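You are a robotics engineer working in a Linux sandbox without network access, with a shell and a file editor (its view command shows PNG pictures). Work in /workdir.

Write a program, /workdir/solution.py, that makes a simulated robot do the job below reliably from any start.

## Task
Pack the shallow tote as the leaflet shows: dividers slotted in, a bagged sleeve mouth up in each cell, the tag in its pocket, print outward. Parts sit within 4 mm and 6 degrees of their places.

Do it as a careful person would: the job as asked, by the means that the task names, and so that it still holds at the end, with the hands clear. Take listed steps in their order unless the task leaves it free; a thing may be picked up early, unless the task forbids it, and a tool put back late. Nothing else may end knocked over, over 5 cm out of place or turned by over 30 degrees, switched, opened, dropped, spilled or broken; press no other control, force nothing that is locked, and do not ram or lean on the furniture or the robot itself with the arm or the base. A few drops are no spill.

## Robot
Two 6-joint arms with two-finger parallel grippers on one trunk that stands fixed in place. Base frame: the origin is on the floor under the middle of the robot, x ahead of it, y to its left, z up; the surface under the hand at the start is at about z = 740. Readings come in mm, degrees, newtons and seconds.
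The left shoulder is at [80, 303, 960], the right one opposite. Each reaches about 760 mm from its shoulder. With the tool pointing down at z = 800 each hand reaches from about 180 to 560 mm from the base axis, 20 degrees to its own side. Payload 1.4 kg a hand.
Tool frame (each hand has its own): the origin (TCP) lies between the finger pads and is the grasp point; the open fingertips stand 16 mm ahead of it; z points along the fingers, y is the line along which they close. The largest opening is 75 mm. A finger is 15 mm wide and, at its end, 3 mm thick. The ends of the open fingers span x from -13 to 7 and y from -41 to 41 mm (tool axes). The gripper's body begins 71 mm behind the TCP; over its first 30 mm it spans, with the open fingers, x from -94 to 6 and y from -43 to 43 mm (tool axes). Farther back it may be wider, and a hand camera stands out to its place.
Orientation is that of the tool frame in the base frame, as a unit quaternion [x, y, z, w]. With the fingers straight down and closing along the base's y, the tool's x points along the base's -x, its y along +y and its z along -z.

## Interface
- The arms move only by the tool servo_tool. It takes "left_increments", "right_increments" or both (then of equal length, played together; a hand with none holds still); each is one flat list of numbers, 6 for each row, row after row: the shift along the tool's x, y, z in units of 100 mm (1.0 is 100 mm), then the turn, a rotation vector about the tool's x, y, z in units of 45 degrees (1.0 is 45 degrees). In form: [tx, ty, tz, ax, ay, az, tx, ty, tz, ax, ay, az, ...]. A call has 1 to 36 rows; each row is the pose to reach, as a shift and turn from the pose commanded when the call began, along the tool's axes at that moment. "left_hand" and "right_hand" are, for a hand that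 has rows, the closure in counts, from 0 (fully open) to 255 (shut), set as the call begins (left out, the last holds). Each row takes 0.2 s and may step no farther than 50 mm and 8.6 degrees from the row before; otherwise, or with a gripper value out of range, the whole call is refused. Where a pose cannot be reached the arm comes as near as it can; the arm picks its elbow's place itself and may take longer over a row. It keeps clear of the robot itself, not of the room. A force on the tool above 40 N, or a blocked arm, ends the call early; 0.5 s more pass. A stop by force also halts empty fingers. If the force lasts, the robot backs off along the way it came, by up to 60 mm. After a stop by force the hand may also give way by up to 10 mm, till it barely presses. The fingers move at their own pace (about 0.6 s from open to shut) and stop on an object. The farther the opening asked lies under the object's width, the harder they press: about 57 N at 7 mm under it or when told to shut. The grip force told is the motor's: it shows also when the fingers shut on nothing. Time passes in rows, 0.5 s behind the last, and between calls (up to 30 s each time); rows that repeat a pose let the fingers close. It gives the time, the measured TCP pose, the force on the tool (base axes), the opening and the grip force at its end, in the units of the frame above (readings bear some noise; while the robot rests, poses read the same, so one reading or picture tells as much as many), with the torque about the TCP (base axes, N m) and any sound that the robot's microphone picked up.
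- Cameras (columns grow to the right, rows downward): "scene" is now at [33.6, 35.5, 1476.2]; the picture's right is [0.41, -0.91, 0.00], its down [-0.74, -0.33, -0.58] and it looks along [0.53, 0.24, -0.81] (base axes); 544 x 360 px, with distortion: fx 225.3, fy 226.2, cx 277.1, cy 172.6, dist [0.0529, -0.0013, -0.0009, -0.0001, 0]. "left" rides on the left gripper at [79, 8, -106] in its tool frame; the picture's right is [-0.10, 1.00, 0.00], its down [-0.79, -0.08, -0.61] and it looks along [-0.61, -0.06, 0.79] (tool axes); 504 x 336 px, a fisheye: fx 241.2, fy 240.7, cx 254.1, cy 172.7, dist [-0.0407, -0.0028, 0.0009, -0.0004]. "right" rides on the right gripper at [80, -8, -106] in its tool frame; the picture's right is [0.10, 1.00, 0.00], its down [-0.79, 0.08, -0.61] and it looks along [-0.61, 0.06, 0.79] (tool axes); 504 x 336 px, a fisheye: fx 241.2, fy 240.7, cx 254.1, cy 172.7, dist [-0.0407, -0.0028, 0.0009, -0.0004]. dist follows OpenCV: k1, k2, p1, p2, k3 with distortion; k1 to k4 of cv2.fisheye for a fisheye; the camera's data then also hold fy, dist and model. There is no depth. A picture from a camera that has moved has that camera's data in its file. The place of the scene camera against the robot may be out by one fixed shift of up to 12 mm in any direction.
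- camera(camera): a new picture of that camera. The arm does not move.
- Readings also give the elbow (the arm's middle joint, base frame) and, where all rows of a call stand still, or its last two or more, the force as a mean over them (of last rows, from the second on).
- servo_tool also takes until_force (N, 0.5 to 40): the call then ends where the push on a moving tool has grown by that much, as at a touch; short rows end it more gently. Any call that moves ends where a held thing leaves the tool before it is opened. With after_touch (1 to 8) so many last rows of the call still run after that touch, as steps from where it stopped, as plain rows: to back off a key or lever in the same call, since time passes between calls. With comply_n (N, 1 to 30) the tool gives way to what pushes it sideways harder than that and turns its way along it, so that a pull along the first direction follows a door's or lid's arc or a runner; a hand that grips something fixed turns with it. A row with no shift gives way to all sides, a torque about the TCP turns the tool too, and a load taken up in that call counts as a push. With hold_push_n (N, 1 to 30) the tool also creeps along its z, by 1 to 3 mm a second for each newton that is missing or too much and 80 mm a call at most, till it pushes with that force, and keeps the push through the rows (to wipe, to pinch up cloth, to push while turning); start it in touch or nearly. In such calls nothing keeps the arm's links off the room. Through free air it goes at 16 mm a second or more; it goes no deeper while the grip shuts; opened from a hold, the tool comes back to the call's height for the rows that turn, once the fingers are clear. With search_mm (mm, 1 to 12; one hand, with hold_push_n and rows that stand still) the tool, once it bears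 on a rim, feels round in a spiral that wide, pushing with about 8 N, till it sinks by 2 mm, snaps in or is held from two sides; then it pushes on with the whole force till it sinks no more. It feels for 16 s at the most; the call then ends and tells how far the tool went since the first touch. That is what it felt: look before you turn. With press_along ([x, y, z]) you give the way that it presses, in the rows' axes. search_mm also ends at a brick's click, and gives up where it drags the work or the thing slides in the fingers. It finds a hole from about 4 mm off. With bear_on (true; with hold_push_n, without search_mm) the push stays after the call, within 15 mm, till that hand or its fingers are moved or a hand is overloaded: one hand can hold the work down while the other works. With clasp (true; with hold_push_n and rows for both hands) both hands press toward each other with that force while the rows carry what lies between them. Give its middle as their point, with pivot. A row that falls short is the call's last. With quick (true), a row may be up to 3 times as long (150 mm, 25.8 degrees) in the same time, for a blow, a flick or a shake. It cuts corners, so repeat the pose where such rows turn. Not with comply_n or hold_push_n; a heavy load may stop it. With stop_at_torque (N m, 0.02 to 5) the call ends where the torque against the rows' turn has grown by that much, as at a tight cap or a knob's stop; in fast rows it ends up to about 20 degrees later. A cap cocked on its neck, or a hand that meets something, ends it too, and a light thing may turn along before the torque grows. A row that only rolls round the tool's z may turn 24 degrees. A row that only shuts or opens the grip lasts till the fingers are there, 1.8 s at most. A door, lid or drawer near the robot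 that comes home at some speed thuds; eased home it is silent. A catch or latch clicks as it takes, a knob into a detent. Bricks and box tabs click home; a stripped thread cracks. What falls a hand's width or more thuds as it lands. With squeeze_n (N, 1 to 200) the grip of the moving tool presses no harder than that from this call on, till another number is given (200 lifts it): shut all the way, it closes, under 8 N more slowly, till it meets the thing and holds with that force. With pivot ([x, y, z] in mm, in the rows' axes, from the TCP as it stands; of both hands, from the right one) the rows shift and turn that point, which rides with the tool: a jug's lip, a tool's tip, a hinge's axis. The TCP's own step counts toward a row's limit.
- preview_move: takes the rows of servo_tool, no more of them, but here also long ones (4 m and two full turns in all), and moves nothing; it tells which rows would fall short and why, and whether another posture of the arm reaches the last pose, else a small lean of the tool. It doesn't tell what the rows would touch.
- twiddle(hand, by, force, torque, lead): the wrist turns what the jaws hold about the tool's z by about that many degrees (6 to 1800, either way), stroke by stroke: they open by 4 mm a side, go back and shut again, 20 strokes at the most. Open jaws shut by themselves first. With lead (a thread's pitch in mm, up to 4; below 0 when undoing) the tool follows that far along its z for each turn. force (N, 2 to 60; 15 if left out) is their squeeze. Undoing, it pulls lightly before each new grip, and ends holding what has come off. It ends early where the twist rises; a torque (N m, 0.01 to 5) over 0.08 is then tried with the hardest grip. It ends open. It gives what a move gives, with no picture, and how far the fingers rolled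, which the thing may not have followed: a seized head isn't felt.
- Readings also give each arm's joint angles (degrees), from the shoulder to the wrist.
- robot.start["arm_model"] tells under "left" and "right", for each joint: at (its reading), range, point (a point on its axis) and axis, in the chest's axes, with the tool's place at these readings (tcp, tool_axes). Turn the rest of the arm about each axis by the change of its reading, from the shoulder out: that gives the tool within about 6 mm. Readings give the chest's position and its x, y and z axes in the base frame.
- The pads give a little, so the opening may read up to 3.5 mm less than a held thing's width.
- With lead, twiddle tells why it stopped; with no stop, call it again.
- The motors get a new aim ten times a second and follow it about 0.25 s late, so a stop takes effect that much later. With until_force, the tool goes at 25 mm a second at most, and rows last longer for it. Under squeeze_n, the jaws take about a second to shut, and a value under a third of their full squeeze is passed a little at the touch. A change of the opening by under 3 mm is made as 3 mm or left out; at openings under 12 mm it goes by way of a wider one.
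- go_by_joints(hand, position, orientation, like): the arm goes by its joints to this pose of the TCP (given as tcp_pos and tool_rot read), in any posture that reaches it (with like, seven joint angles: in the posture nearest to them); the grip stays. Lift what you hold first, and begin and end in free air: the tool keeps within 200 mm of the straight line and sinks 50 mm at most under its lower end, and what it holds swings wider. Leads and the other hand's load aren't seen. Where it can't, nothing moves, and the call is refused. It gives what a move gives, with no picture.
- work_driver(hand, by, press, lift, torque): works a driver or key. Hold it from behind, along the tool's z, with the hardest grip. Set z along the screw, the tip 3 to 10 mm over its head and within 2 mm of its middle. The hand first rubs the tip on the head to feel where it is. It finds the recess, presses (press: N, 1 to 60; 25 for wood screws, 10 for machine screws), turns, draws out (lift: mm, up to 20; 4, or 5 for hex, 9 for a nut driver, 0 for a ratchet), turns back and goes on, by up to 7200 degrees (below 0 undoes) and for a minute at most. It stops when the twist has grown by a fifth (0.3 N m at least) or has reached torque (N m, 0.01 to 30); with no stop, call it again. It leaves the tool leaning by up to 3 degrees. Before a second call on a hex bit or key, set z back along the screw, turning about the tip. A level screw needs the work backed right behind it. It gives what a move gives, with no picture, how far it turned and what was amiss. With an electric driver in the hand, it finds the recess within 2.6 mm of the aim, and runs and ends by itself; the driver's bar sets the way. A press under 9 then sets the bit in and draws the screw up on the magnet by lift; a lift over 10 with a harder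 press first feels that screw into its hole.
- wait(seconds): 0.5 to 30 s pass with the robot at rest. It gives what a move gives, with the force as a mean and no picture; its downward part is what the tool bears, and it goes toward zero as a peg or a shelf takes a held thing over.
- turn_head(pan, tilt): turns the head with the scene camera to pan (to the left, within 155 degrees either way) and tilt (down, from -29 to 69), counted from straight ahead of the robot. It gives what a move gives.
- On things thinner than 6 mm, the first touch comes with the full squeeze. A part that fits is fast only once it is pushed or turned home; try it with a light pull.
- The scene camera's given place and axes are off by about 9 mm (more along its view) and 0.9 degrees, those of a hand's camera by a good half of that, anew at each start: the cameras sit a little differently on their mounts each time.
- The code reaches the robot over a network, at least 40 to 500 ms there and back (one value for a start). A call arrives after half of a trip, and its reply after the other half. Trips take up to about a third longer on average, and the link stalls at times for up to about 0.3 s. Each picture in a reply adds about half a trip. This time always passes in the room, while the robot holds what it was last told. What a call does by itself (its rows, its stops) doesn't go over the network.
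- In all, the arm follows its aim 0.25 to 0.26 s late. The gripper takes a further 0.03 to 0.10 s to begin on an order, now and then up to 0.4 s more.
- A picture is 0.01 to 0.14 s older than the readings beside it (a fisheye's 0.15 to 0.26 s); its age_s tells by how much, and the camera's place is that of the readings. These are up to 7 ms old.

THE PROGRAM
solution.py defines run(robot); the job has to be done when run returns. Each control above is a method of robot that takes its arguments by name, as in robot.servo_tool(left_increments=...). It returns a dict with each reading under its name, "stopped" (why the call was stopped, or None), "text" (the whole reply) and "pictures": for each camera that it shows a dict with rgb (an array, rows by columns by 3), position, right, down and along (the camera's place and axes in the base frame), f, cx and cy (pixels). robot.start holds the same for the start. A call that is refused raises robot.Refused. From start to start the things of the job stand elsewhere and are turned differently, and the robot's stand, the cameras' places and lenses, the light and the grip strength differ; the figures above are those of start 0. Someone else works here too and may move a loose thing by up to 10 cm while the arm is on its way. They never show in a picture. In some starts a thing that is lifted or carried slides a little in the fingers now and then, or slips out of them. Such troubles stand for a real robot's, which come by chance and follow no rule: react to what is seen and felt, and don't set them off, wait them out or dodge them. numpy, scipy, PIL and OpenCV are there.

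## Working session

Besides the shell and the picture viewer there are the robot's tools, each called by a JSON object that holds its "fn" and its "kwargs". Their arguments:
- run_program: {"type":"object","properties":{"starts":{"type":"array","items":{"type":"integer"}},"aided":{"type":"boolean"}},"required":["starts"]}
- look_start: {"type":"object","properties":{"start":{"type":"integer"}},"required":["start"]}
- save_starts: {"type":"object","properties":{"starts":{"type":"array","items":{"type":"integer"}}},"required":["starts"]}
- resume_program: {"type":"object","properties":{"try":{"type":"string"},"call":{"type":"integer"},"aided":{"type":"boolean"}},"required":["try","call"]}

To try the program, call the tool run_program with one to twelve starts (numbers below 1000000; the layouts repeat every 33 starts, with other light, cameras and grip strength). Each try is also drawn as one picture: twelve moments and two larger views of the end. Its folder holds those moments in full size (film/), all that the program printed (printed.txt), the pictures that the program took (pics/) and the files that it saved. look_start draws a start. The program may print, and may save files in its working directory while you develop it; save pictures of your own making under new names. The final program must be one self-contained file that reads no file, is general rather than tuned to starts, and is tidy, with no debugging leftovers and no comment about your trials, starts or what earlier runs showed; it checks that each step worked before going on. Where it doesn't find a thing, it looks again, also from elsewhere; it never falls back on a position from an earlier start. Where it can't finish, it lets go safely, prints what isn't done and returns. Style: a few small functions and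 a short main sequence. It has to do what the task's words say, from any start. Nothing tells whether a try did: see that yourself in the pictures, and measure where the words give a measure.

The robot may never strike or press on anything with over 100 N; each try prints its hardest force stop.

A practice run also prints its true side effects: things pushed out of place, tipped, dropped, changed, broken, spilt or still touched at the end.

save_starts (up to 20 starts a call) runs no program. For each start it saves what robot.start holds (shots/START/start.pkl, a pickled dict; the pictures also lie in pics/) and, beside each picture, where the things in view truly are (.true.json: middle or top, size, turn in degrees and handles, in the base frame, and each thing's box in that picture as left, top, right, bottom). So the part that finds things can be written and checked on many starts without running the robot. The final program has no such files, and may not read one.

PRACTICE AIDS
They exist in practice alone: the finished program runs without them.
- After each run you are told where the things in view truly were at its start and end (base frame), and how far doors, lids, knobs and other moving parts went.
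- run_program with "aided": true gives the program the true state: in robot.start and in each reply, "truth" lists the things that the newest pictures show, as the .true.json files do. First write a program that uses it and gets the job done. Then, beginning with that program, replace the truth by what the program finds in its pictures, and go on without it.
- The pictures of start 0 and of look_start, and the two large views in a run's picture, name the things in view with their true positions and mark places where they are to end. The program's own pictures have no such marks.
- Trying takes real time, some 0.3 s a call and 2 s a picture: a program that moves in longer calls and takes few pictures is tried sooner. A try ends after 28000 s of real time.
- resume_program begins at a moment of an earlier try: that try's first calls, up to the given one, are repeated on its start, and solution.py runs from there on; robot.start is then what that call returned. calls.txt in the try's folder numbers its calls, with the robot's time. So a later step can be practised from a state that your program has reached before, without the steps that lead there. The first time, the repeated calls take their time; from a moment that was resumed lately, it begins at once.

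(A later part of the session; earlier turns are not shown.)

```bash
cd /workdir; wc -l src/*.py; cat src/a_geo.py src/b_models.py
```

```text
  152 src/a_geo.py
  190 src/b_models.py
  240 src/c_vision.py
  142 src/d_arm.py
  100 src/e_find.py
  192 src/f_bench.py
  158 src/g_survey.py
  183 src/h_plan.py
  302 src/i_job.py
 1659 total
import copy
from collections import namedtuple
from contextlib import suppress
from functools import partial

import cv2
import numpy as np
from scipy.sparse import coo_matrix
from scipy.sparse.csgraph import dijkstra
from scipy.spatial import cKDTree
from scipy.spatial.transform import Rotation

# Lengths are in mm and angles in degrees. Poses are 4 x 4 matrices, or arrays of them.
TABLE = 740.
HANDS = ('right', 'left')
OTHER = {'right': 'left', 'left': 'right'}
SIDE = {'right': -1., 'left': 1.}
X, Y, Z = 0, 1, 2


# ---------------------------------------------------------------- geometry

def shift(x=0., y=0., z=0.):
    offset = np.stack(np.broadcast_arrays(x, y, z), -1)
    pose = np.tile(np.eye(4), offset.shape[:-1] + (1, 1))
    pose[..., :3, 3] = offset
    return pose


def turn(axis, angle):
    angle = np.radians(angle)
    i, j = (axis + 1) % 3, (axis + 2) % 3
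    pose = np.tile(np.eye(4), np.shape(angle) + (1, 1))
    pose[..., i, i] = pose[..., j, j] = np.cos(angle)
    pose[..., j, i], pose[..., i, j] = np.sin(angle), -np.sin(angle)
    return pose


def on_table(place):
    """Pose of a thing that stands at (x, y, yaw)."""
    place = np.asarray(place, float)
    return shift(place[..., 0], place[..., 1], TABLE) @ turn(Z, place[..., 2])


def downward(yaw=0., lean=0.):
    """A tool that points down and leans toward the heading yaw, its camera trailing."""
    return turn(Z, yaw) @ turn(Y, 180. - np.asarray(lean, float))


def twist(vector):
    """Pose from a shift and a rotation vector."""
    vector = np.asarray(vector, float)
    pose = shift(vector[..., X], vector[..., Y], vector[..., Z])
    pose[..., :3, :3] = Rotation.from_rotvec(np.radians(vector[..., 3:])).as_matrix()
    return pose


def untwist(pose):
    rotation = Rotation.from_matrix(pose[..., :3, :3]).as_rotvec(degrees=True)
    return np.concatenate([pose[..., :3, 3], rotation], -1)


def apply(pose, points):
    return np.asarray(points, float) @ np.swapaxes(pose[..., :3, :3], -1, -2) + (
        pose[..., None, :3, 3] if pose.ndim > 2 else pose[:3, 3])


def angle_of(x, y):
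    return np.degrees(np.arctan2(y, x))


def wrap(angle):
    return (angle + 180.) % 360. - 180.


def grid(*axes):
    return np.stack(np.meshgrid(*axes, indexing='ij'), -1).reshape(-1, len(axes)).astype(float)


def slope(function, at, step=.01):
    """Value and Jacobian of a function that maps rows to rows."""
    values = function(at + step * np.eye(len(at) + 1, len(at), -1))
    return values[0], (values[1:] - values[0]).T / step


def unit(vectors):
    return vectors / (norm(vectors, axis=-1, keepdims=True) + 1e-9)


inv, norm = np.linalg.inv, np.linalg.norm


# ---------------------------------------------------------------- arm kinematics

UPPER_ARM, FOREARM, FOREARM_BEND, WRIST = 264., 252.2, 13.76, 74.
WRIST_TO_TCP = np.array([44., 0., 166.3])
JOINT_LOW = np.array([-110., -88., 2., -88., -88., -118.])
JOINT_HIGH = np.array([110., 118., 175., 88., 88., 118.])
DECK_LOW, DECK_HIGH = np.array([-90., -440., 800.]), np.array([160., 440., 870.])
GRIPPER_CORNERS = np.array([[-94., 69., -63.], [-94., -69., -63.], [7., 64., -60.], [7., -64., -60.], [86., 0., -116.]])
CORNER_RADII = np.array([0., 0., 0., 0., 20.])


def arm_base(hand):
    return np.array([60., 300. * SIDE[hand], 960.])


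def arm_frames(hand, joints):
    """Poses of the shoulder, the elbow, the two wrist joints and the tool."""
    swing, raised, bent, pitch, side, roll = np.moveaxis(joints, -1, 0)
    shoulder = shift(*arm_base(hand)) @ turn(Z, swing) @ shift(20.) @ turn(Y, raised)
    elbow = shoulder @ shift(z=UPPER_ARM) @ turn(Y, bent - FOREARM_BEND)
    wrist = elbow @ shift(z=FOREARM) @ turn(Y, pitch + FOREARM_BEND)
    flange = wrist @ shift(z=WRIST) @ turn(X, -side) @ turn(Z, -roll)
    return shoulder, elbow, wrist, flange, flange @ shift(*WRIST_TO_TCP)


def forward(hand, joints):
    return arm_frames(hand, joints)[-1]


def inverse(hand, tool):
    """Joint angles for a tool pose, and the room left to the nearest limit (in about mm)."""
    flange = tool[..., :3, 3] - tool[..., :3, :3] @ WRIST_TO_TCP - arm_base(hand)
    swing = angle_of(flange[..., X], flange[..., Y])
    axes = turn(Z, -swing) @ tool
    pitch = angle_of(-axes[..., Z, Z], -axes[..., X, Z])
    side = np.degrees(np.arcsin(np.clip(axes[..., Y, Z], -1, 1)))
    roll = angle_of(axes[..., Y, Y], -axes[..., Y, X])
    out = norm(flange[..., :2], axis=-1) - 20. + WRIST * np.sin(np.radians(pitch))
    up = flange[..., Z] + WRIST * np.cos(np.radians(pitch))
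    span = np.hypot(out, up)
    bend = np.arccos(np.clip((span ** 2 - UPPER_ARM ** 2 - FOREARM ** 2) / (2 * UPPER_ARM * FOREARM), -1, 1))
    raised = angle_of(up, out) - angle_of(UPPER_ARM + FOREARM * np.cos(bend), FOREARM * np.sin(bend))
    bent = np.degrees(bend) + FOREARM_BEND
    joints = np.stack([swing, raised, bent, 180. + pitch - raised - bent, side, roll], -1)
    limits = 2.5 * np.minimum(joints - JOINT_LOW, JOINT_HIGH - joints).min(-1)
    return joints, np.minimum(np.minimum(UPPER_ARM + FOREARM - span, out - 150.), limits)


def room(hand, tool):
    """The room to the arm's limits, and between its gripper and the deck that the arms stand on."""
    deck = (abs(apply(tool, GRIPPER_CORNERS)) - DECK_HIGH).max(-1) - CORNER_RADII
    return np.minimum(inverse(hand, tool)[1], deck.min(-1))


def gravity_torques(hand, joints):
    """Relative load of the arm's weight on each joint."""
    def height(angles):
        _, elbow, wrist, _, tool = arm_frames(hand, angles)
        return 1.5 * elbow[..., Z, 3] + 1.2 * wrist[..., Z, 3] + (tool @ shift(-44., 0., -110.))[..., Z, 3]
    return -slope(height, joints)[1] * np.degrees(.001)


# ---------------------------------------------------------------- the things of the job
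# The tote's frame is on the table under its middle, with the pocket toward -y.
# A flat part's frame is in the middle of its top edge, x along it, and a tag's print faces -y.
# A sleeve's frame is in the middle of its mouth.

TOTE_HALF, TOTE_INSIDE, TOTE_FOOT = np.array([150., 100.]), np.array([138., 88.]), np.array([147.5, 97.])
RIM, FLOOR = 60., 4.
STAND_HALF, STAND_TOP = np.array([152.5, 95.]), 8.
SLEEVE_RADIUS, SLEEVE_HEIGHT = 24., 30.


def blueness(rgb):
    return rgb[..., 2] - rgb[..., 0]


def is_blue(rgb):
    return 100. * (blueness(rgb) > .5 * (rgb[..., 2] + 10.))


def solid_blue(rgb):
    """The blue parts of a picture, with the lettering on them filled in."""
    return cv2.morphologyEx(is_blue(rgb), cv2.MORPH_CLOSE, np.ones((11, 11), np.uint8))


def yellowness(rgb):
    return np.minimum(rgb[..., 0], rgb[..., 1]) - rgb[..., 2]


def greenness(rgb):
    return 2. * (rgb[..., 1] - np.maximum(rgb[..., 0], rgb[..., 2]))


def whiteness(rgb):
    return rgb[..., 0] - .4 * rgb[..., 2]


def brightness(rgb):
    return (rgb[..., 0] + rgb[..., 1]) / 2.


def sheen(rgb):
    return 2.2 * brightness(rgb)


def not_black(rgb):
    return np.minimum(rgb.max(-1), 130.)


# edges(eye) gives rows of point, direction, and the side on which the feature is higher.
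Model = namedtuple('Model', 'edges feature rough_feature least_share', defaults=[.5])


def segment(start, end, high_side, spacing=5.):
    start, end = np.array(start, float), np.array(end, float)
    count = max(5, int(norm(end - start) / spacing))
    points = start + (end - start) * (np.arange(count)[:, None] + .5) / count
    return np.hstack([points, np.tile(np.r_[unit(end - start), high_side], (count, 1))])


def rectangle(half, z, spacing=5.):
    """The four sides of a level rectangle, in the order +x, -x, +y, -y."""
    x, y = half
    return ([segment([s * x, -y, z], [s * x, y, z], [-s, 0, 0], spacing) for s in (1, -1)]
            + [segment([-x, s * y, z], [x, s * y, z], [0, -s, 0], spacing) for s in (1, -1)])


def placed(pose, edges):
    return np.hstack([apply(pose, edges[:, :3]), edges[:, 3:6] @ pose[:3, :3].T, edges[:, 6:] @ pose[:3, :3].T])


def inverted(edges):
    return edges * np.repeat([1., 1., -1.], 3)


def box_outline(eye, middle, half, spacing=3.):
    edges = []
    for along in (X, Y, Z):
        i, j = (along + 1) % 3, (along + 2) % 3
        for si, sj in grid((-1, 1), (-1, 1)):
            if (si * (eye[i] - middle[i]) > half[i]) != (sj * (eye[j] - middle[j]) > half[j]):
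                corner = np.zeros(3)
                corner[[i, j]] = si * half[i], sj * half[j]
                reach = np.eye(3)[along] * half[along]
                edges.append(segment(middle + corner - reach, middle + corner + reach, -unit(corner), spacing))
    return np.vstack(edges)


def tote_edges(eye):
    """The tote's outline: the rim of the far walls and the foot of the near ones."""
    edges = [np.zeros((0, 9))]
    for rim, foot in zip(rectangle(TOTE_HALF, RIM), rectangle(TOTE_FOOT, 0.)):
        outside = (rim[0, :3] - eye) @ rim[0, 6:]
        if not 0. <= outside <= 25.:
            edges.append(foot if outside > 0. else rim)
    edges = np.vstack(edges)
    at_pocket = (abs(edges[:, X]) < 52.) & (abs(edges[:, Y]) > 95.) & (edges[:, Y] * eye[Y] > -4000.)
    return edges[~at_pocket]


TOTE_MODEL = Model(tote_edges, blueness, solid_blue)
INNER_RIM_MODEL = Model(lambda eye: inverted(np.vstack(rectangle(TOTE_INSIDE, RIM, 7.))), blueness, blueness)


def bright_faces(eye, size):
    """The edges of a flat part's top, and of the end that faces the eye."""
    x, y, height = size * [.5, .5, 1.]
    end = np.sign(eye[X])
    edges = [segment([-x, s * y, 0.], [x, s * y, 0.], [0, -s, 0]) for s in (1, -1)]
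    edges.append(segment([-end * x, -y, 0.], [-end * x, y, 0.], [end, 0, 0])[1:4])
    if abs(eye[X]) > x + .2 * abs(eye[Y]) + 10.:
        edges += [segment([end * x, s * y, -2.], [end * x, s * y, 4. - height], [0, -s, 0], 4.) for s in (1, -1)]
    return np.vstack(edges)


def stand_model(flats):
    """The dark plate, and the bright edges of the flat parts in it."""
    def edges(eye):
        plate = box_outline(eye, np.array([0., 0., STAND_TOP / 2]), np.r_[STAND_HALF, STAND_TOP / 2], 5.)
        return np.vstack([inverted(plate)] + [placed(flat.clip, bright_faces(apply(inv(flat.clip), eye), flat.size)) for flat in flats])
    return Model(edges, brightness, brightness)


def flat_model(size, feature):
    half = np.array(size) / 2
    return Model(lambda eye: box_outline(eye, half * [0, 0, -1], half), feature, feature)


def sleeve_edges(eye):
    """Both edges of the bright ring at a sleeve's mouth, and the near half of its foot."""
    out, along = np.moveaxis(turn(Z, np.arange(0., 360., 5.))[:, :3, :2], -1, 0)
    mouth = np.hstack([out * (SLEEVE_RADIUS - .3), along, -out])
    bore = np.hstack([out * (SLEEVE_RADIUS - 2.3), along, out])
    foot = placed(shift(z=-SLEEVE_HEIGHT), mouth)
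    return np.vstack([mouth, bore, foot[out @ eye > SLEEVE_RADIUS + 10.]])


SLEEVE_MODEL = Model(sleeve_edges, sheen, sheen, .33)


def finger_model(opening):
    front = np.array([[6.9, 2.43, 14.], [6.9, 5.3, -2.], [6.9, 7.49, -14.], [6.9, 14.18, -30.], [6.9, 24.54, -55.]])
    back = np.array([[-4.73, 0., 13.], [-12.22, 0., 5.], [-19.92, 0., -5.], [-29.33, 0., -20.], [-42.48, 0., -40.]])
    one = np.vstack([segment(line[i], line[i + 1], [0, side, 0]) for line, side in ((front, 1), (back, -1)) for i in range(4)]
                    + [segment([5.15, .9, 16.], [5.15, 2.1, 16.], [0, 0, 1])])
    one[:, Y] += opening / 2
    return Model(lambda eye: np.vstack([one, one * np.tile([1, -1, 1], 3)]), not_black, not_black, .3)


def box_points(low, high):
    return grid(*np.linspace(low, high, 5).T)


def gripper_hulls(opening):
    """Point sets in the tool's frame whose hulls cover the gripper in a picture."""
    tip = np.array([[7, 0, 16], [7, 3, 16], [-5, 3, 14], [-5, 0, 14], [7, 0, -14], [7, 8, -14], [-26, 0, -14], [-26, 8, -14]])
    root = np.vstack([tip[4:], [[7, 0, -70], [7, 30, -60], [-65, 0, -70], [-65, 30, -70]]])
    fingers = [(part + [0, opening / 2, 0]) * [1, s, 1] for part in (tip, root) for s in (1, -1)]
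    return fingers + [box_points([-94, -45, -110], [7, 45, -70])]


def grasps(offsets, height, leans, flips=(0., 180.)):
    """Tool poses in a part's frame."""
    flip, offset, lean = grid(flips, offsets, leans).T
    return turn(Z, flip) @ shift(-offset, 0., height) @ downward(0., lean)


# turns: how a part may be turned in its seat; clip: where it stands in the stand.
Part = namedtuple('Part', 'name size model grasps turns clip')
LEANS = (0., 9., 17., 25.)
LONG = Part('long divider', np.array([274., 4., 40.]), flat_model([274., 4., 40.], yellowness),
            grasps([35.], -4., LEANS), (0., 180.), shift(2.5, 72., 48.))
CROSSES = [Part('cross divider', np.array([174., 4., 40.]), flat_model([174., 4., 40.], whiteness),
                grasps([32., 50.], -4., LEANS), (0., 180.), shift(52.5, y, 48.)) for y in (24., -24., -72.)]
TAG = Part('tag', np.array([74., 3., 70.]), flat_model([74., 3., 15.], greenness),
           grasps([0.], 1., LEANS), (0.,), shift(-112.5, -35., 78.) @ turn(Z, -90.))
SLEEVE = Part('sleeve', np.array([2 * SLEEVE_RADIUS, 2 * SLEEVE_RADIUS, SLEEVE_HEIGHT]), SLEEVE_MODEL,
              grasps([0.], 2., (-17., *LEANS), [0.]), grid([0., 180.], [-30., -15., 0., 15., 30.]).sum(1), None)
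TABLE_GRASPS = np.vstack([SLEEVE.grasps, grasps([6.], 2., (35., 44., 51.), [0.])])

Step = namedtuple('Step', 'part seat')
STEPS = ([Step(LONG, shift(z=FLOOR + 40.))]
         + [Step(cross, shift(x, 0., FLOOR + 40.) @ turn(Z, 90.)) for cross, x in zip(CROSSES, (0., -69., 69.))]
         + [Step(SLEEVE, shift(x, y, FLOOR + SLEEVE_HEIGHT)) for y in (44.5, -44.5) for x in (-104., -34.5, 34.5, 104.)]
         + [Step(TAG, shift(0., -102.2, 80.))])


def upright_sleeve(spot):
    return shift(*spot[:2], TABLE + SLEEVE_HEIGHT)
```

```bash
cd /workdir; cat src/c_vision.py src/d_arm.py
```

```text
# ---------------------------------------------------------------- pictures

def sample(image, pixels):
    flat = np.asarray(pixels, np.float32).reshape(len(pixels), -1, 2)
    values = cv2.remap(image, flat[..., 0], flat[..., 1], cv2.INTER_LINEAR)
    return values.reshape(pixels.shape[:-1] + image.shape[2:])


def blur(image, sigma):
    return cv2.GaussianBlur(np.asarray(image, np.float32), (0, 0), sigma)


class Shot:
    """A picture, with the camera's pose as the robot reads it."""

    def __init__(self, camera, picture):
        self.camera, self.picture = camera, picture
        self.rgb = picture['rgb'].astype(np.float32)
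        self.told = shift(*picture['position'])
        self.told[:3, :3] = Rotation.from_matrix(np.array([picture[k] for k in ('right', 'down', 'along')]).T).as_matrix()
        rows, columns = np.indices(self.rgb.shape[:2])
        self.clear = np.zeros(rows.shape, np.float32)
        self.clear[2:-2, 2:-2] = 1.
        if picture['model'] == 'fisheye':
            self.clear *= np.hypot(columns - picture['cx'], rows - picture['cy']) < columns.max() / 2 - 5

    def project(self, points):
        """Pixels of points in the camera's frame."""
        lens, k = self.picture, self.picture['dist']
        radius = np.maximum(norm(points[..., :2], axis=-1), 1e-9)
        if lens['model'] == 'fisheye':
            angle = np.arctan2(radius, points[..., Z])
            scale = angle * np.polyval([k[3], k[2], k[1], k[0], 1.], np.minimum(angle, 1.3) ** 2) / radius
            x, y = points[..., X] * scale, points[..., Y] * scale
        else:
            depth = np.maximum(points[..., Z], radius / 3)
            a, b = points[..., X] / depth, points[..., Y] / depth
            square = a * a + b * b
            scale = np.polyval([k[4], k[1], k[0], 1.], square)
            x = a * scale + 2 * k[2] * a * b + k[3] * (square + 2 * a * a)
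            y = b * scale + 2 * k[3] * a * b + k[2] * (square + 2 * b * b)
        return np.stack([lens['cx'] + lens['f'] * x, lens['cy'] + lens['fy'] * y], -1)

    def without(self, hulls):
        """The clear part of the picture, less the hulls of point sets in the camera's frame."""
        covered = np.zeros(self.clear.shape, np.uint8)
        for points in hulls:
            points = points[points[:, Z] > 5.]
            if len(points) > 2:
                cv2.fillConvexPoly(covered, cv2.convexHull(self.project(points).round().astype(np.int32)), 1)
        return self.clear * (1 - cv2.dilate(covered, np.ones((5, 5), np.uint8)))


# ---------------------------------------------------------------- fitting a model's edges to a picture

Fit = namedtuple('Fit', 'offset spread surprise found share even_share')
EDGE_CONTRAST = 7.


def edge_pixels(shot, pose, edges):
    """Pixels of edge points, and the normals there that point to the high side."""
    pixels, ahead, high = (shot.project(apply(pose, edges[:, :3] + step)) for step in (0., edges[:, 3:6], edges[:, 6:]))
    normals = unit(ahead - pixels)[:, ::-1] * [-1, 1]
    return pixels, normals * np.sign(((high - pixels) * normals).sum(1, keepdims=True))


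def edge_peaks(image, clear, pixels, normals, reach):
    """Strength and exact place of the rising edges that cross each normal, in steps of half a pixel."""
    steps = np.arange(-2 * reach - 3, 2 * reach + 4) / 2
    places = pixels[:, None] + normals[:, None] * steps[:, None]
    along = normals[:, None, ::-1] * [-1, 1]
    before, middle, after = (sample(image, places + k * along) for k in (-1, 0, 1))
    level = (before + middle + after) / 3
    rise = level[:, 4:] - level[:, :-4]
    low, peak, high = rise[:, :-2], rise[:, 1:-1], rise[:, 2:]
    good = (peak >= low) & (peak > high) & (peak > 1.5 * abs(after - before)[:, 3:-3]) & (peak > EDGE_CONTRAST)
    good &= sample(clear, places)[:, 3:-3] > .99
    return peak * good, steps[3:-3] + .25 * (low - high) / np.minimum(low - 2 * peak + high, -1e-6)


def best_trial(strength, jacobian, spread, gate):
    """Breeds random offsets, and tells how far the one that lays the most model points on edges moves them."""
    count = strength.shape[1]
    hits = cv2.dilate(np.minimum(strength / (4 * EDGE_CONTRAST), 1.), np.ones((1, 1 + 2 * int(.75 * gate)), np.uint8))
    random, root = np.random.default_rng(0), np.linalg.cholesky(spread)
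    axes = np.linalg.svd(jacobian @ root, full_matrices=False)[2] @ root.T
    trials = random.normal(size=(1500, 6)) * np.linspace(0., 1.5, 1500)[:, None] @ axes
    for _ in range(4):
        columns = np.clip(np.round(2 * trials @ jacobian.T).astype(int) + count // 2, 0, count - 1)
        merit = hits[np.arange(len(hits)), columns].sum(1) - .3 * (trials @ inv(spread) * trials).sum(1)
        best = trials[np.argsort(-merit)[:30]]
        steps = random.normal(size=(25, 30, 6)) * (random.random((25, 30, 6)) < .25) @ axes
        trials = np.vstack([best, *(best + steps)])
    return jacobian @ best[0]


def fit_edges(shot, model, pose, prior):
    """Refines a pose in the camera's frame, given the covariance of its error.

    The gate for a match narrows from pass to pass, while the search stays wide wherever nothing has matched yet.
    The even share is the lesser of the shares found of the edges along the model's x and of those across it.
    """
    fine, rough = blur(model.feature(shot.rgb), .6), blur(model.rough_feature(shot.rgb), 1.)
    offset, search, gate = np.zeros(6), prior, None
    for _ in range(10):
        edges = model.edges(inv(pose @ twist(offset))[:3, 3])
        pixels, normals = edge_pixels(shot, pose @ twist(offset), edges)
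        seen = sample(shot.clear, pixels) > .99 if len(edges) else np.zeros(0, bool)
        if seen.sum() < 10:
            return Fit(offset, prior, 0., 0, 0., 0.)
        points, pixels, normals = edges[seen, :3], pixels[seen], normals[seen]

        def across(offsets):
            return ((shot.project(apply(pose @ twist(offsets), points)) - pixels) * normals).sum(-1)

        jacobian = slope(across, offset)[1]
        doubt = np.sqrt((jacobian @ search * jacobian).sum(1))
        final = gate == 1.5
        gate = np.clip(.6 * gate if gate else np.percentile(doubt, 90), 1.5, 16.)
        reach = 2 if final else int(np.clip(max(3 * gate, 3.5 * np.percentile(doubt, 97)), 5, 48))
        strength, place = edge_peaks(rough if gate > 2.7 else fine, shot.clear, pixels, normals, reach)
        guess = np.zeros(len(points)) if final else best_trial(strength, jacobian, search, gate)
        merit = np.sqrt(strength) * np.maximum(1 - ((place - guess[:, None]) / gate) ** 2, 0.)
        found, target = merit.max(1) > 0, place[np.arange(len(points)), merit.argmax(1)]
        miss = guess - target
        for _ in range(4):
            weight = found / (1 + (2 * miss / gate) ** 2) ** 2 / gate ** 2
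            moved, jacobian = slope(across, offset)
            information = jacobian.T * weight @ jacobian * min(2., 200. / len(points))
            spread = inv(information + inv(prior))
            offset = offset - spread @ (jacobian.T * weight @ (moved - target) * min(2., 200. / len(points)) + inv(prior) @ offset)
            miss = across(offset) - target
        if final:
            break
        search = inv(jacobian.T * weight @ jacobian * 8. / len(points) + inv(prior))
    found &= abs(miss) < .8
    lengthwise = abs(edges[seen, 3]) > .7
    shares = [found[group].mean() for group in (lengthwise, ~lengthwise) if group.sum() >= 15]
    return Fit(offset, spread, np.sqrt(offset @ inv(prior) @ offset), found.sum(), found.mean(), min(shares + [found.mean()]))


# ---------------------------------------------------------------- what is believed of the arms and the things

LEAST_DOUBT = np.diag(np.repeat([.1, .02], 3) ** 2)
ARM_ERRORS = dict(offset=[1., 1.5, 1.5, 2., 2., 2.], sag=[.01, 1.5, 2., 3., 3., .01],
                  play=[.15, .15, .15, .2, .2, .2], mount=[3.5, 3.5, 7.5, .35, .35, .35])


class Belief:
    """A Kalman filter over the errors of the arms and cameras and the places of the things."""

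    def __init__(self, start):
        sigmas = {(hand, error): sigma for hand in HANDS for error, sigma in ARM_ERRORS.items()}
        sigmas.update(scene=[6., 6., 9., .8, .8, .8], tote=[1.] * 3, stand=[1.] * 3, part=[1.] * 6)
        ends = np.cumsum([len(sigma) for sigma in sigmas.values()])
        self.index = {key: slice(end - len(sigma), end) for (key, sigma), end in zip(sigmas.items(), ends)}
        self.mean, self.cov = np.zeros(ends[-1]), np.diag(np.concatenate(list(sigmas.values())) ** 2)
        self.mount = {hand: inv(tool_reading(start, hand)) @ Shot(hand, start['pictures'][hand]).told for hand in HANDS}
        self.joints = {hand: inverse(hand, tool_reading(start, hand))[0] for hand in HANDS}
        self.anchor, self.part = None, np.eye(4)

    def __getitem__(self, key):
        return self.mean[self.index[key]].copy()

    def loosen(self, key, sigma, keep=1.):
        """Adds doubt to some values, and keeps only a share of what was known of them."""
        where = self.index[key]
        self.mean[where] *= keep
        self.cov[where] *= keep
        self.cov[:, where] *= keep
        self.cov[where, where] += np.diag(np.square(sigma))

    def reset(self, key, value, sigma):
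        self.loosen(key, sigma, keep=0.)
        self.mean[self.index[key]] = value

    def track(self, anchor, pose, sigma):
        """Follows the part that lies at this pose in the frame of a hand or a thing."""
        self.anchor, self.part = anchor, pose
        self.reset('part', 0., sigma)

    def moved(self, hand, reading):
        joints = inverse(hand, reading)[0]
        keep = np.exp(-np.sqrt(norm(joints - self.joints[hand]) / 15.))
        self.loosen((hand, 'play'), np.sqrt(1 - keep ** 2) * np.array(ARM_ERRORS['play']), keep)
        self.joints[hand] = joints

    def joint_errors(self, hand, joints, state):
        offset, sag, play = (state[..., self.index[hand, error]] for error in ('offset', 'sag', 'play'))
        return offset + play + sag * gravity_torques(hand, joints)

    def pose(self, name, state=None):
        state = self.mean if state is None else state
        if name in HANDS:
            return forward(name, self.joints[name] + self.joint_errors(name, self.joints[name], state))
        if name == 'part':
            anchor = self.pose(self.anchor, state) if self.anchor else np.eye(4)
            return anchor @ self.part @ twist(state[..., self.index[name]])
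        return on_table(state[..., self.index[name]])

    def camera(self, shot, state=None):
        state = self.mean if state is None else state
        if shot.camera not in HANDS:
            return shot.told @ twist(state[..., self.index['scene']])
        return self.pose(shot.camera, state) @ self.mount[shot.camera] @ twist(state[..., self.index[shot.camera, 'mount']])

    def relative(self, shot, name):
        """A thing's pose in the camera's frame, and how it depends on the state."""
        def seen(state):
            return inv(self.camera(shot, state)) @ self.pose(name, state)
        pose = seen(self.mean)
        return pose, slope(lambda states: untwist(inv(pose) @ seen(states)), self.mean)[1]

    def fit(self, shot, name, model):
        pose, jacobian = self.relative(shot, name)
        return fit_edges(shot, model, pose, jacobian @ self.cov @ jacobian.T + LEAST_DOUBT)

    def observe(self, shot, name, model, evenness=.6, doubts=()):
        """Fits a model to the picture, with these further doubts, and takes a sound result in. Tells if it did."""
        before = self.cov.copy()
        for key, sigma in doubts:
            self.loosen(key, sigma)
        fit = self.fit(shot, name, model)
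        if fit.found < 15 or fit.share < model.least_share or fit.even_share < evenness * model.least_share or fit.surprise > 3.8:
            self.cov = before
            return False
        jacobian = self.relative(shot, name)[1]
        prior = jacobian @ self.cov @ jacobian.T + LEAST_DOUBT
        gain = self.cov @ jacobian.T @ inv(prior)
        self.mean = self.mean + gain @ fit.offset
        self.cov = self.cov - gain @ (prior - fit.spread) @ gain.T
        return True


def tool_reading(reply, hand):
    pose = shift(*reply[hand + '_tcp_pos'])
    pose[:3, :3] = Rotation.from_quat(reply[hand + '_tool_rot']).as_matrix()
    return pose


# ---------------------------------------------------------------- moving an arm

FULL_OPENING = 75.
TRAVEL_HEIGHT = TABLE + 135.
FRICTION_LEAD = np.array([.2, .4, 0., 0., .25, .15])
FAST, SLOW = 35., 8.


def polar(hand, tool):
    """A tool pose as azimuth, radius, height, heading against the azimuth, bank and lean."""
    x, y, _ = tool[:3, 3] - arm_base(hand)
    heading, bank, pitch = Rotation.from_matrix((tool @ turn(Y, 180.))[:3, :3]).as_euler('ZXY', degrees=True)
    return np.array([angle_of(x, y), np.hypot(x, y), tool[Z, 3], wrap(heading - angle_of(x, y)), bank, -pitch])


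def from_polar(hand, values):
    azimuth, radius, height, heading, bank, lean = np.moveaxis(np.asarray(values, float), -1, 0)
    return (shift(*arm_base(hand)[:2]) @ turn(Z, azimuth) @ shift(radius, 0., height)
            @ turn(Z, heading) @ turn(X, bank) @ downward(0., lean))


def within_reach(hand, values):
    """The pose, drawn toward the shoulder as far as it takes to reach it."""
    poses = from_polar(hand, values - np.arange(0., 90., 2.)[:, None] * np.eye(6)[1])
    return poses[np.minimum(room(hand, poses), 5.).argmax()]


def row_count(change, step):
    return int(np.ceil(max(norm(change[:3]) / step, norm(change[3:]) / min(step / 3, 7.), .01)))


def straight(start, goal, step):
    change = untwist(inv(start) @ goal)
    return start @ twist(np.linspace(0., change, row_count(change, step) + 1)[1:])


def route(hand, start, goal, height=TRAVEL_HEIGHT):
    """Poses that lead up, round the shoulder at a safe height, and down to the goal."""
    ends = np.array([polar(hand, start), polar(hand, goal)])
    ends[:, 2] = np.maximum(ends[:, 2], height)
    change = ends[1] - ends[0]
    swing = abs(change[0]) * np.radians(ends[:, 1].max())
    count = row_count(np.r_[swing, change[1:3], change[0] + change[3], change[4:]], FAST)
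    poses = [start]
    for pose in [within_reach(hand, values) for values in np.linspace(*ends, count + 1)] + [goal]:
        poses.extend(straight(poses[-1], pose, 1.2 * FAST))
    return np.array(poses[1:])


def rest_pose(hand):
    return from_polar(hand, [75. * SIDE[hand], 290., TABLE + 250., 0., 0., 10.])


class Trouble(Exception):
    """A step did not go as it should."""


class Arm:
    """Moves one arm to true poses, allowing for what is known of its errors."""

    def __init__(self, robot, belief, hand):
        self.robot, self.belief, self.hand = robot, belief, hand
        self.aim, self.gripping = tool_reading(robot.start, hand), False
        self.read(robot.start)

    @property
    def tool(self):
        return self.belief.pose(self.hand)

    def read(self, reply):
        self.reading, self.opening = tool_reading(reply, self.hand), reply[self.hand + '_gripper_width']
        self.belief.moved(self.hand, self.reading)
        if self.gripping and self.opening < .7:
            self.gripping = False
            raise Trouble(f'what the {self.hand} hand held has slipped out')

    def as_read(self, pose):
        """The joint readings at which the tool truly has this pose."""
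        joints = inverse(self.hand, pose)[0]
        return joints - self.belief.joint_errors(self.hand, joints, self.belief.mean)

    def servo(self, aims, **options):
        rows = untwist(inv(self.aim) @ aims) / np.repeat([100., 45.], 3)
        try:
            reply = self.robot.servo_tool(**{self.hand + '_increments': rows.ravel().tolist()}, **options)
        except self.robot.Refused as refusal:
            raise Trouble(f'a move was refused: {refusal}') from refusal
        self.aim = tool_reading(reply, self.hand) if reply['stopped'] else aims[-1]
        self.read(reply)
        if reply['stopped']:
            raise Trouble(f"the {self.hand} arm stopped: {reply['stopped']}")

    def follow(self, poses, learn=.5):
        """Goes through the poses. A share of what the arm falls short is made up in later moves: give 0 where it touches."""
        joints = np.array([self.belief.joints[self.hand]] + [self.as_read(pose) for pose in poses])
        leads = FRICTION_LEAD * np.clip(np.diff(joints, axis=0) / .15, -1., 1.)
        aims = [self.aim]
        for aim in forward(self.hand, joints[1:] + leads):
            aims.extend(straight(aims[-1], aim, 48.))
        aims = np.array(aims[1:] + 2 * aims[-1:])
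        for first in range(0, len(aims), 36):
            self.servo(aims[first:first + 36])
        short = untwist(inv(forward(self.hand, joints[-1])) @ self.reading)
        self.aim = self.aim @ twist(short * min(learn, 4. / (norm(short) + 1e-9)))

    def move(self, goals, step=SLOW, learn=.5):
        """Goes in straight lines from goal to goal."""
        poses = [self.tool]
        for goal in goals:
            poses.extend(straight(poses[-1], goal, step))
        self.follow(poses[1:], learn)

    def reach(self, goal, tolerance):
        """Goes straight to a pose in free air, and makes sure that it got there."""
        for _ in range(3):
            self.move([goal])
            miss = norm((self.tool - goal)[:3, 3])
            if miss < tolerance:
                return
        if miss > 2.5 * tolerance:
            raise Trouble(f'something is in the way of the {self.hand} hand')

    def rise(self, height):
        self.move([shift(z=height) @ self.tool], learn=0.)

    def rest(self):
        self.follow(route(self.hand, self.tool, rest_pose(self.hand)))

    def set_opening(self, opening):
        self.gripping = False
        self.servo(np.array([self.aim]), **{self.hand + '_hand': int(round(255 * (1 - opening / FULL_OPENING)))})

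    def grip(self, name, width):
        """Shuts the fingers on something of this width, and opens them again if that is not what they meet."""
        before = self.opening
        self.set_opening(0.)
        if not max(width - 4., .8) < self.opening < width + 3.:
            self.set_opening(before)
            raise Trouble(f'the {name} was not gripped')
        self.gripping = True
```

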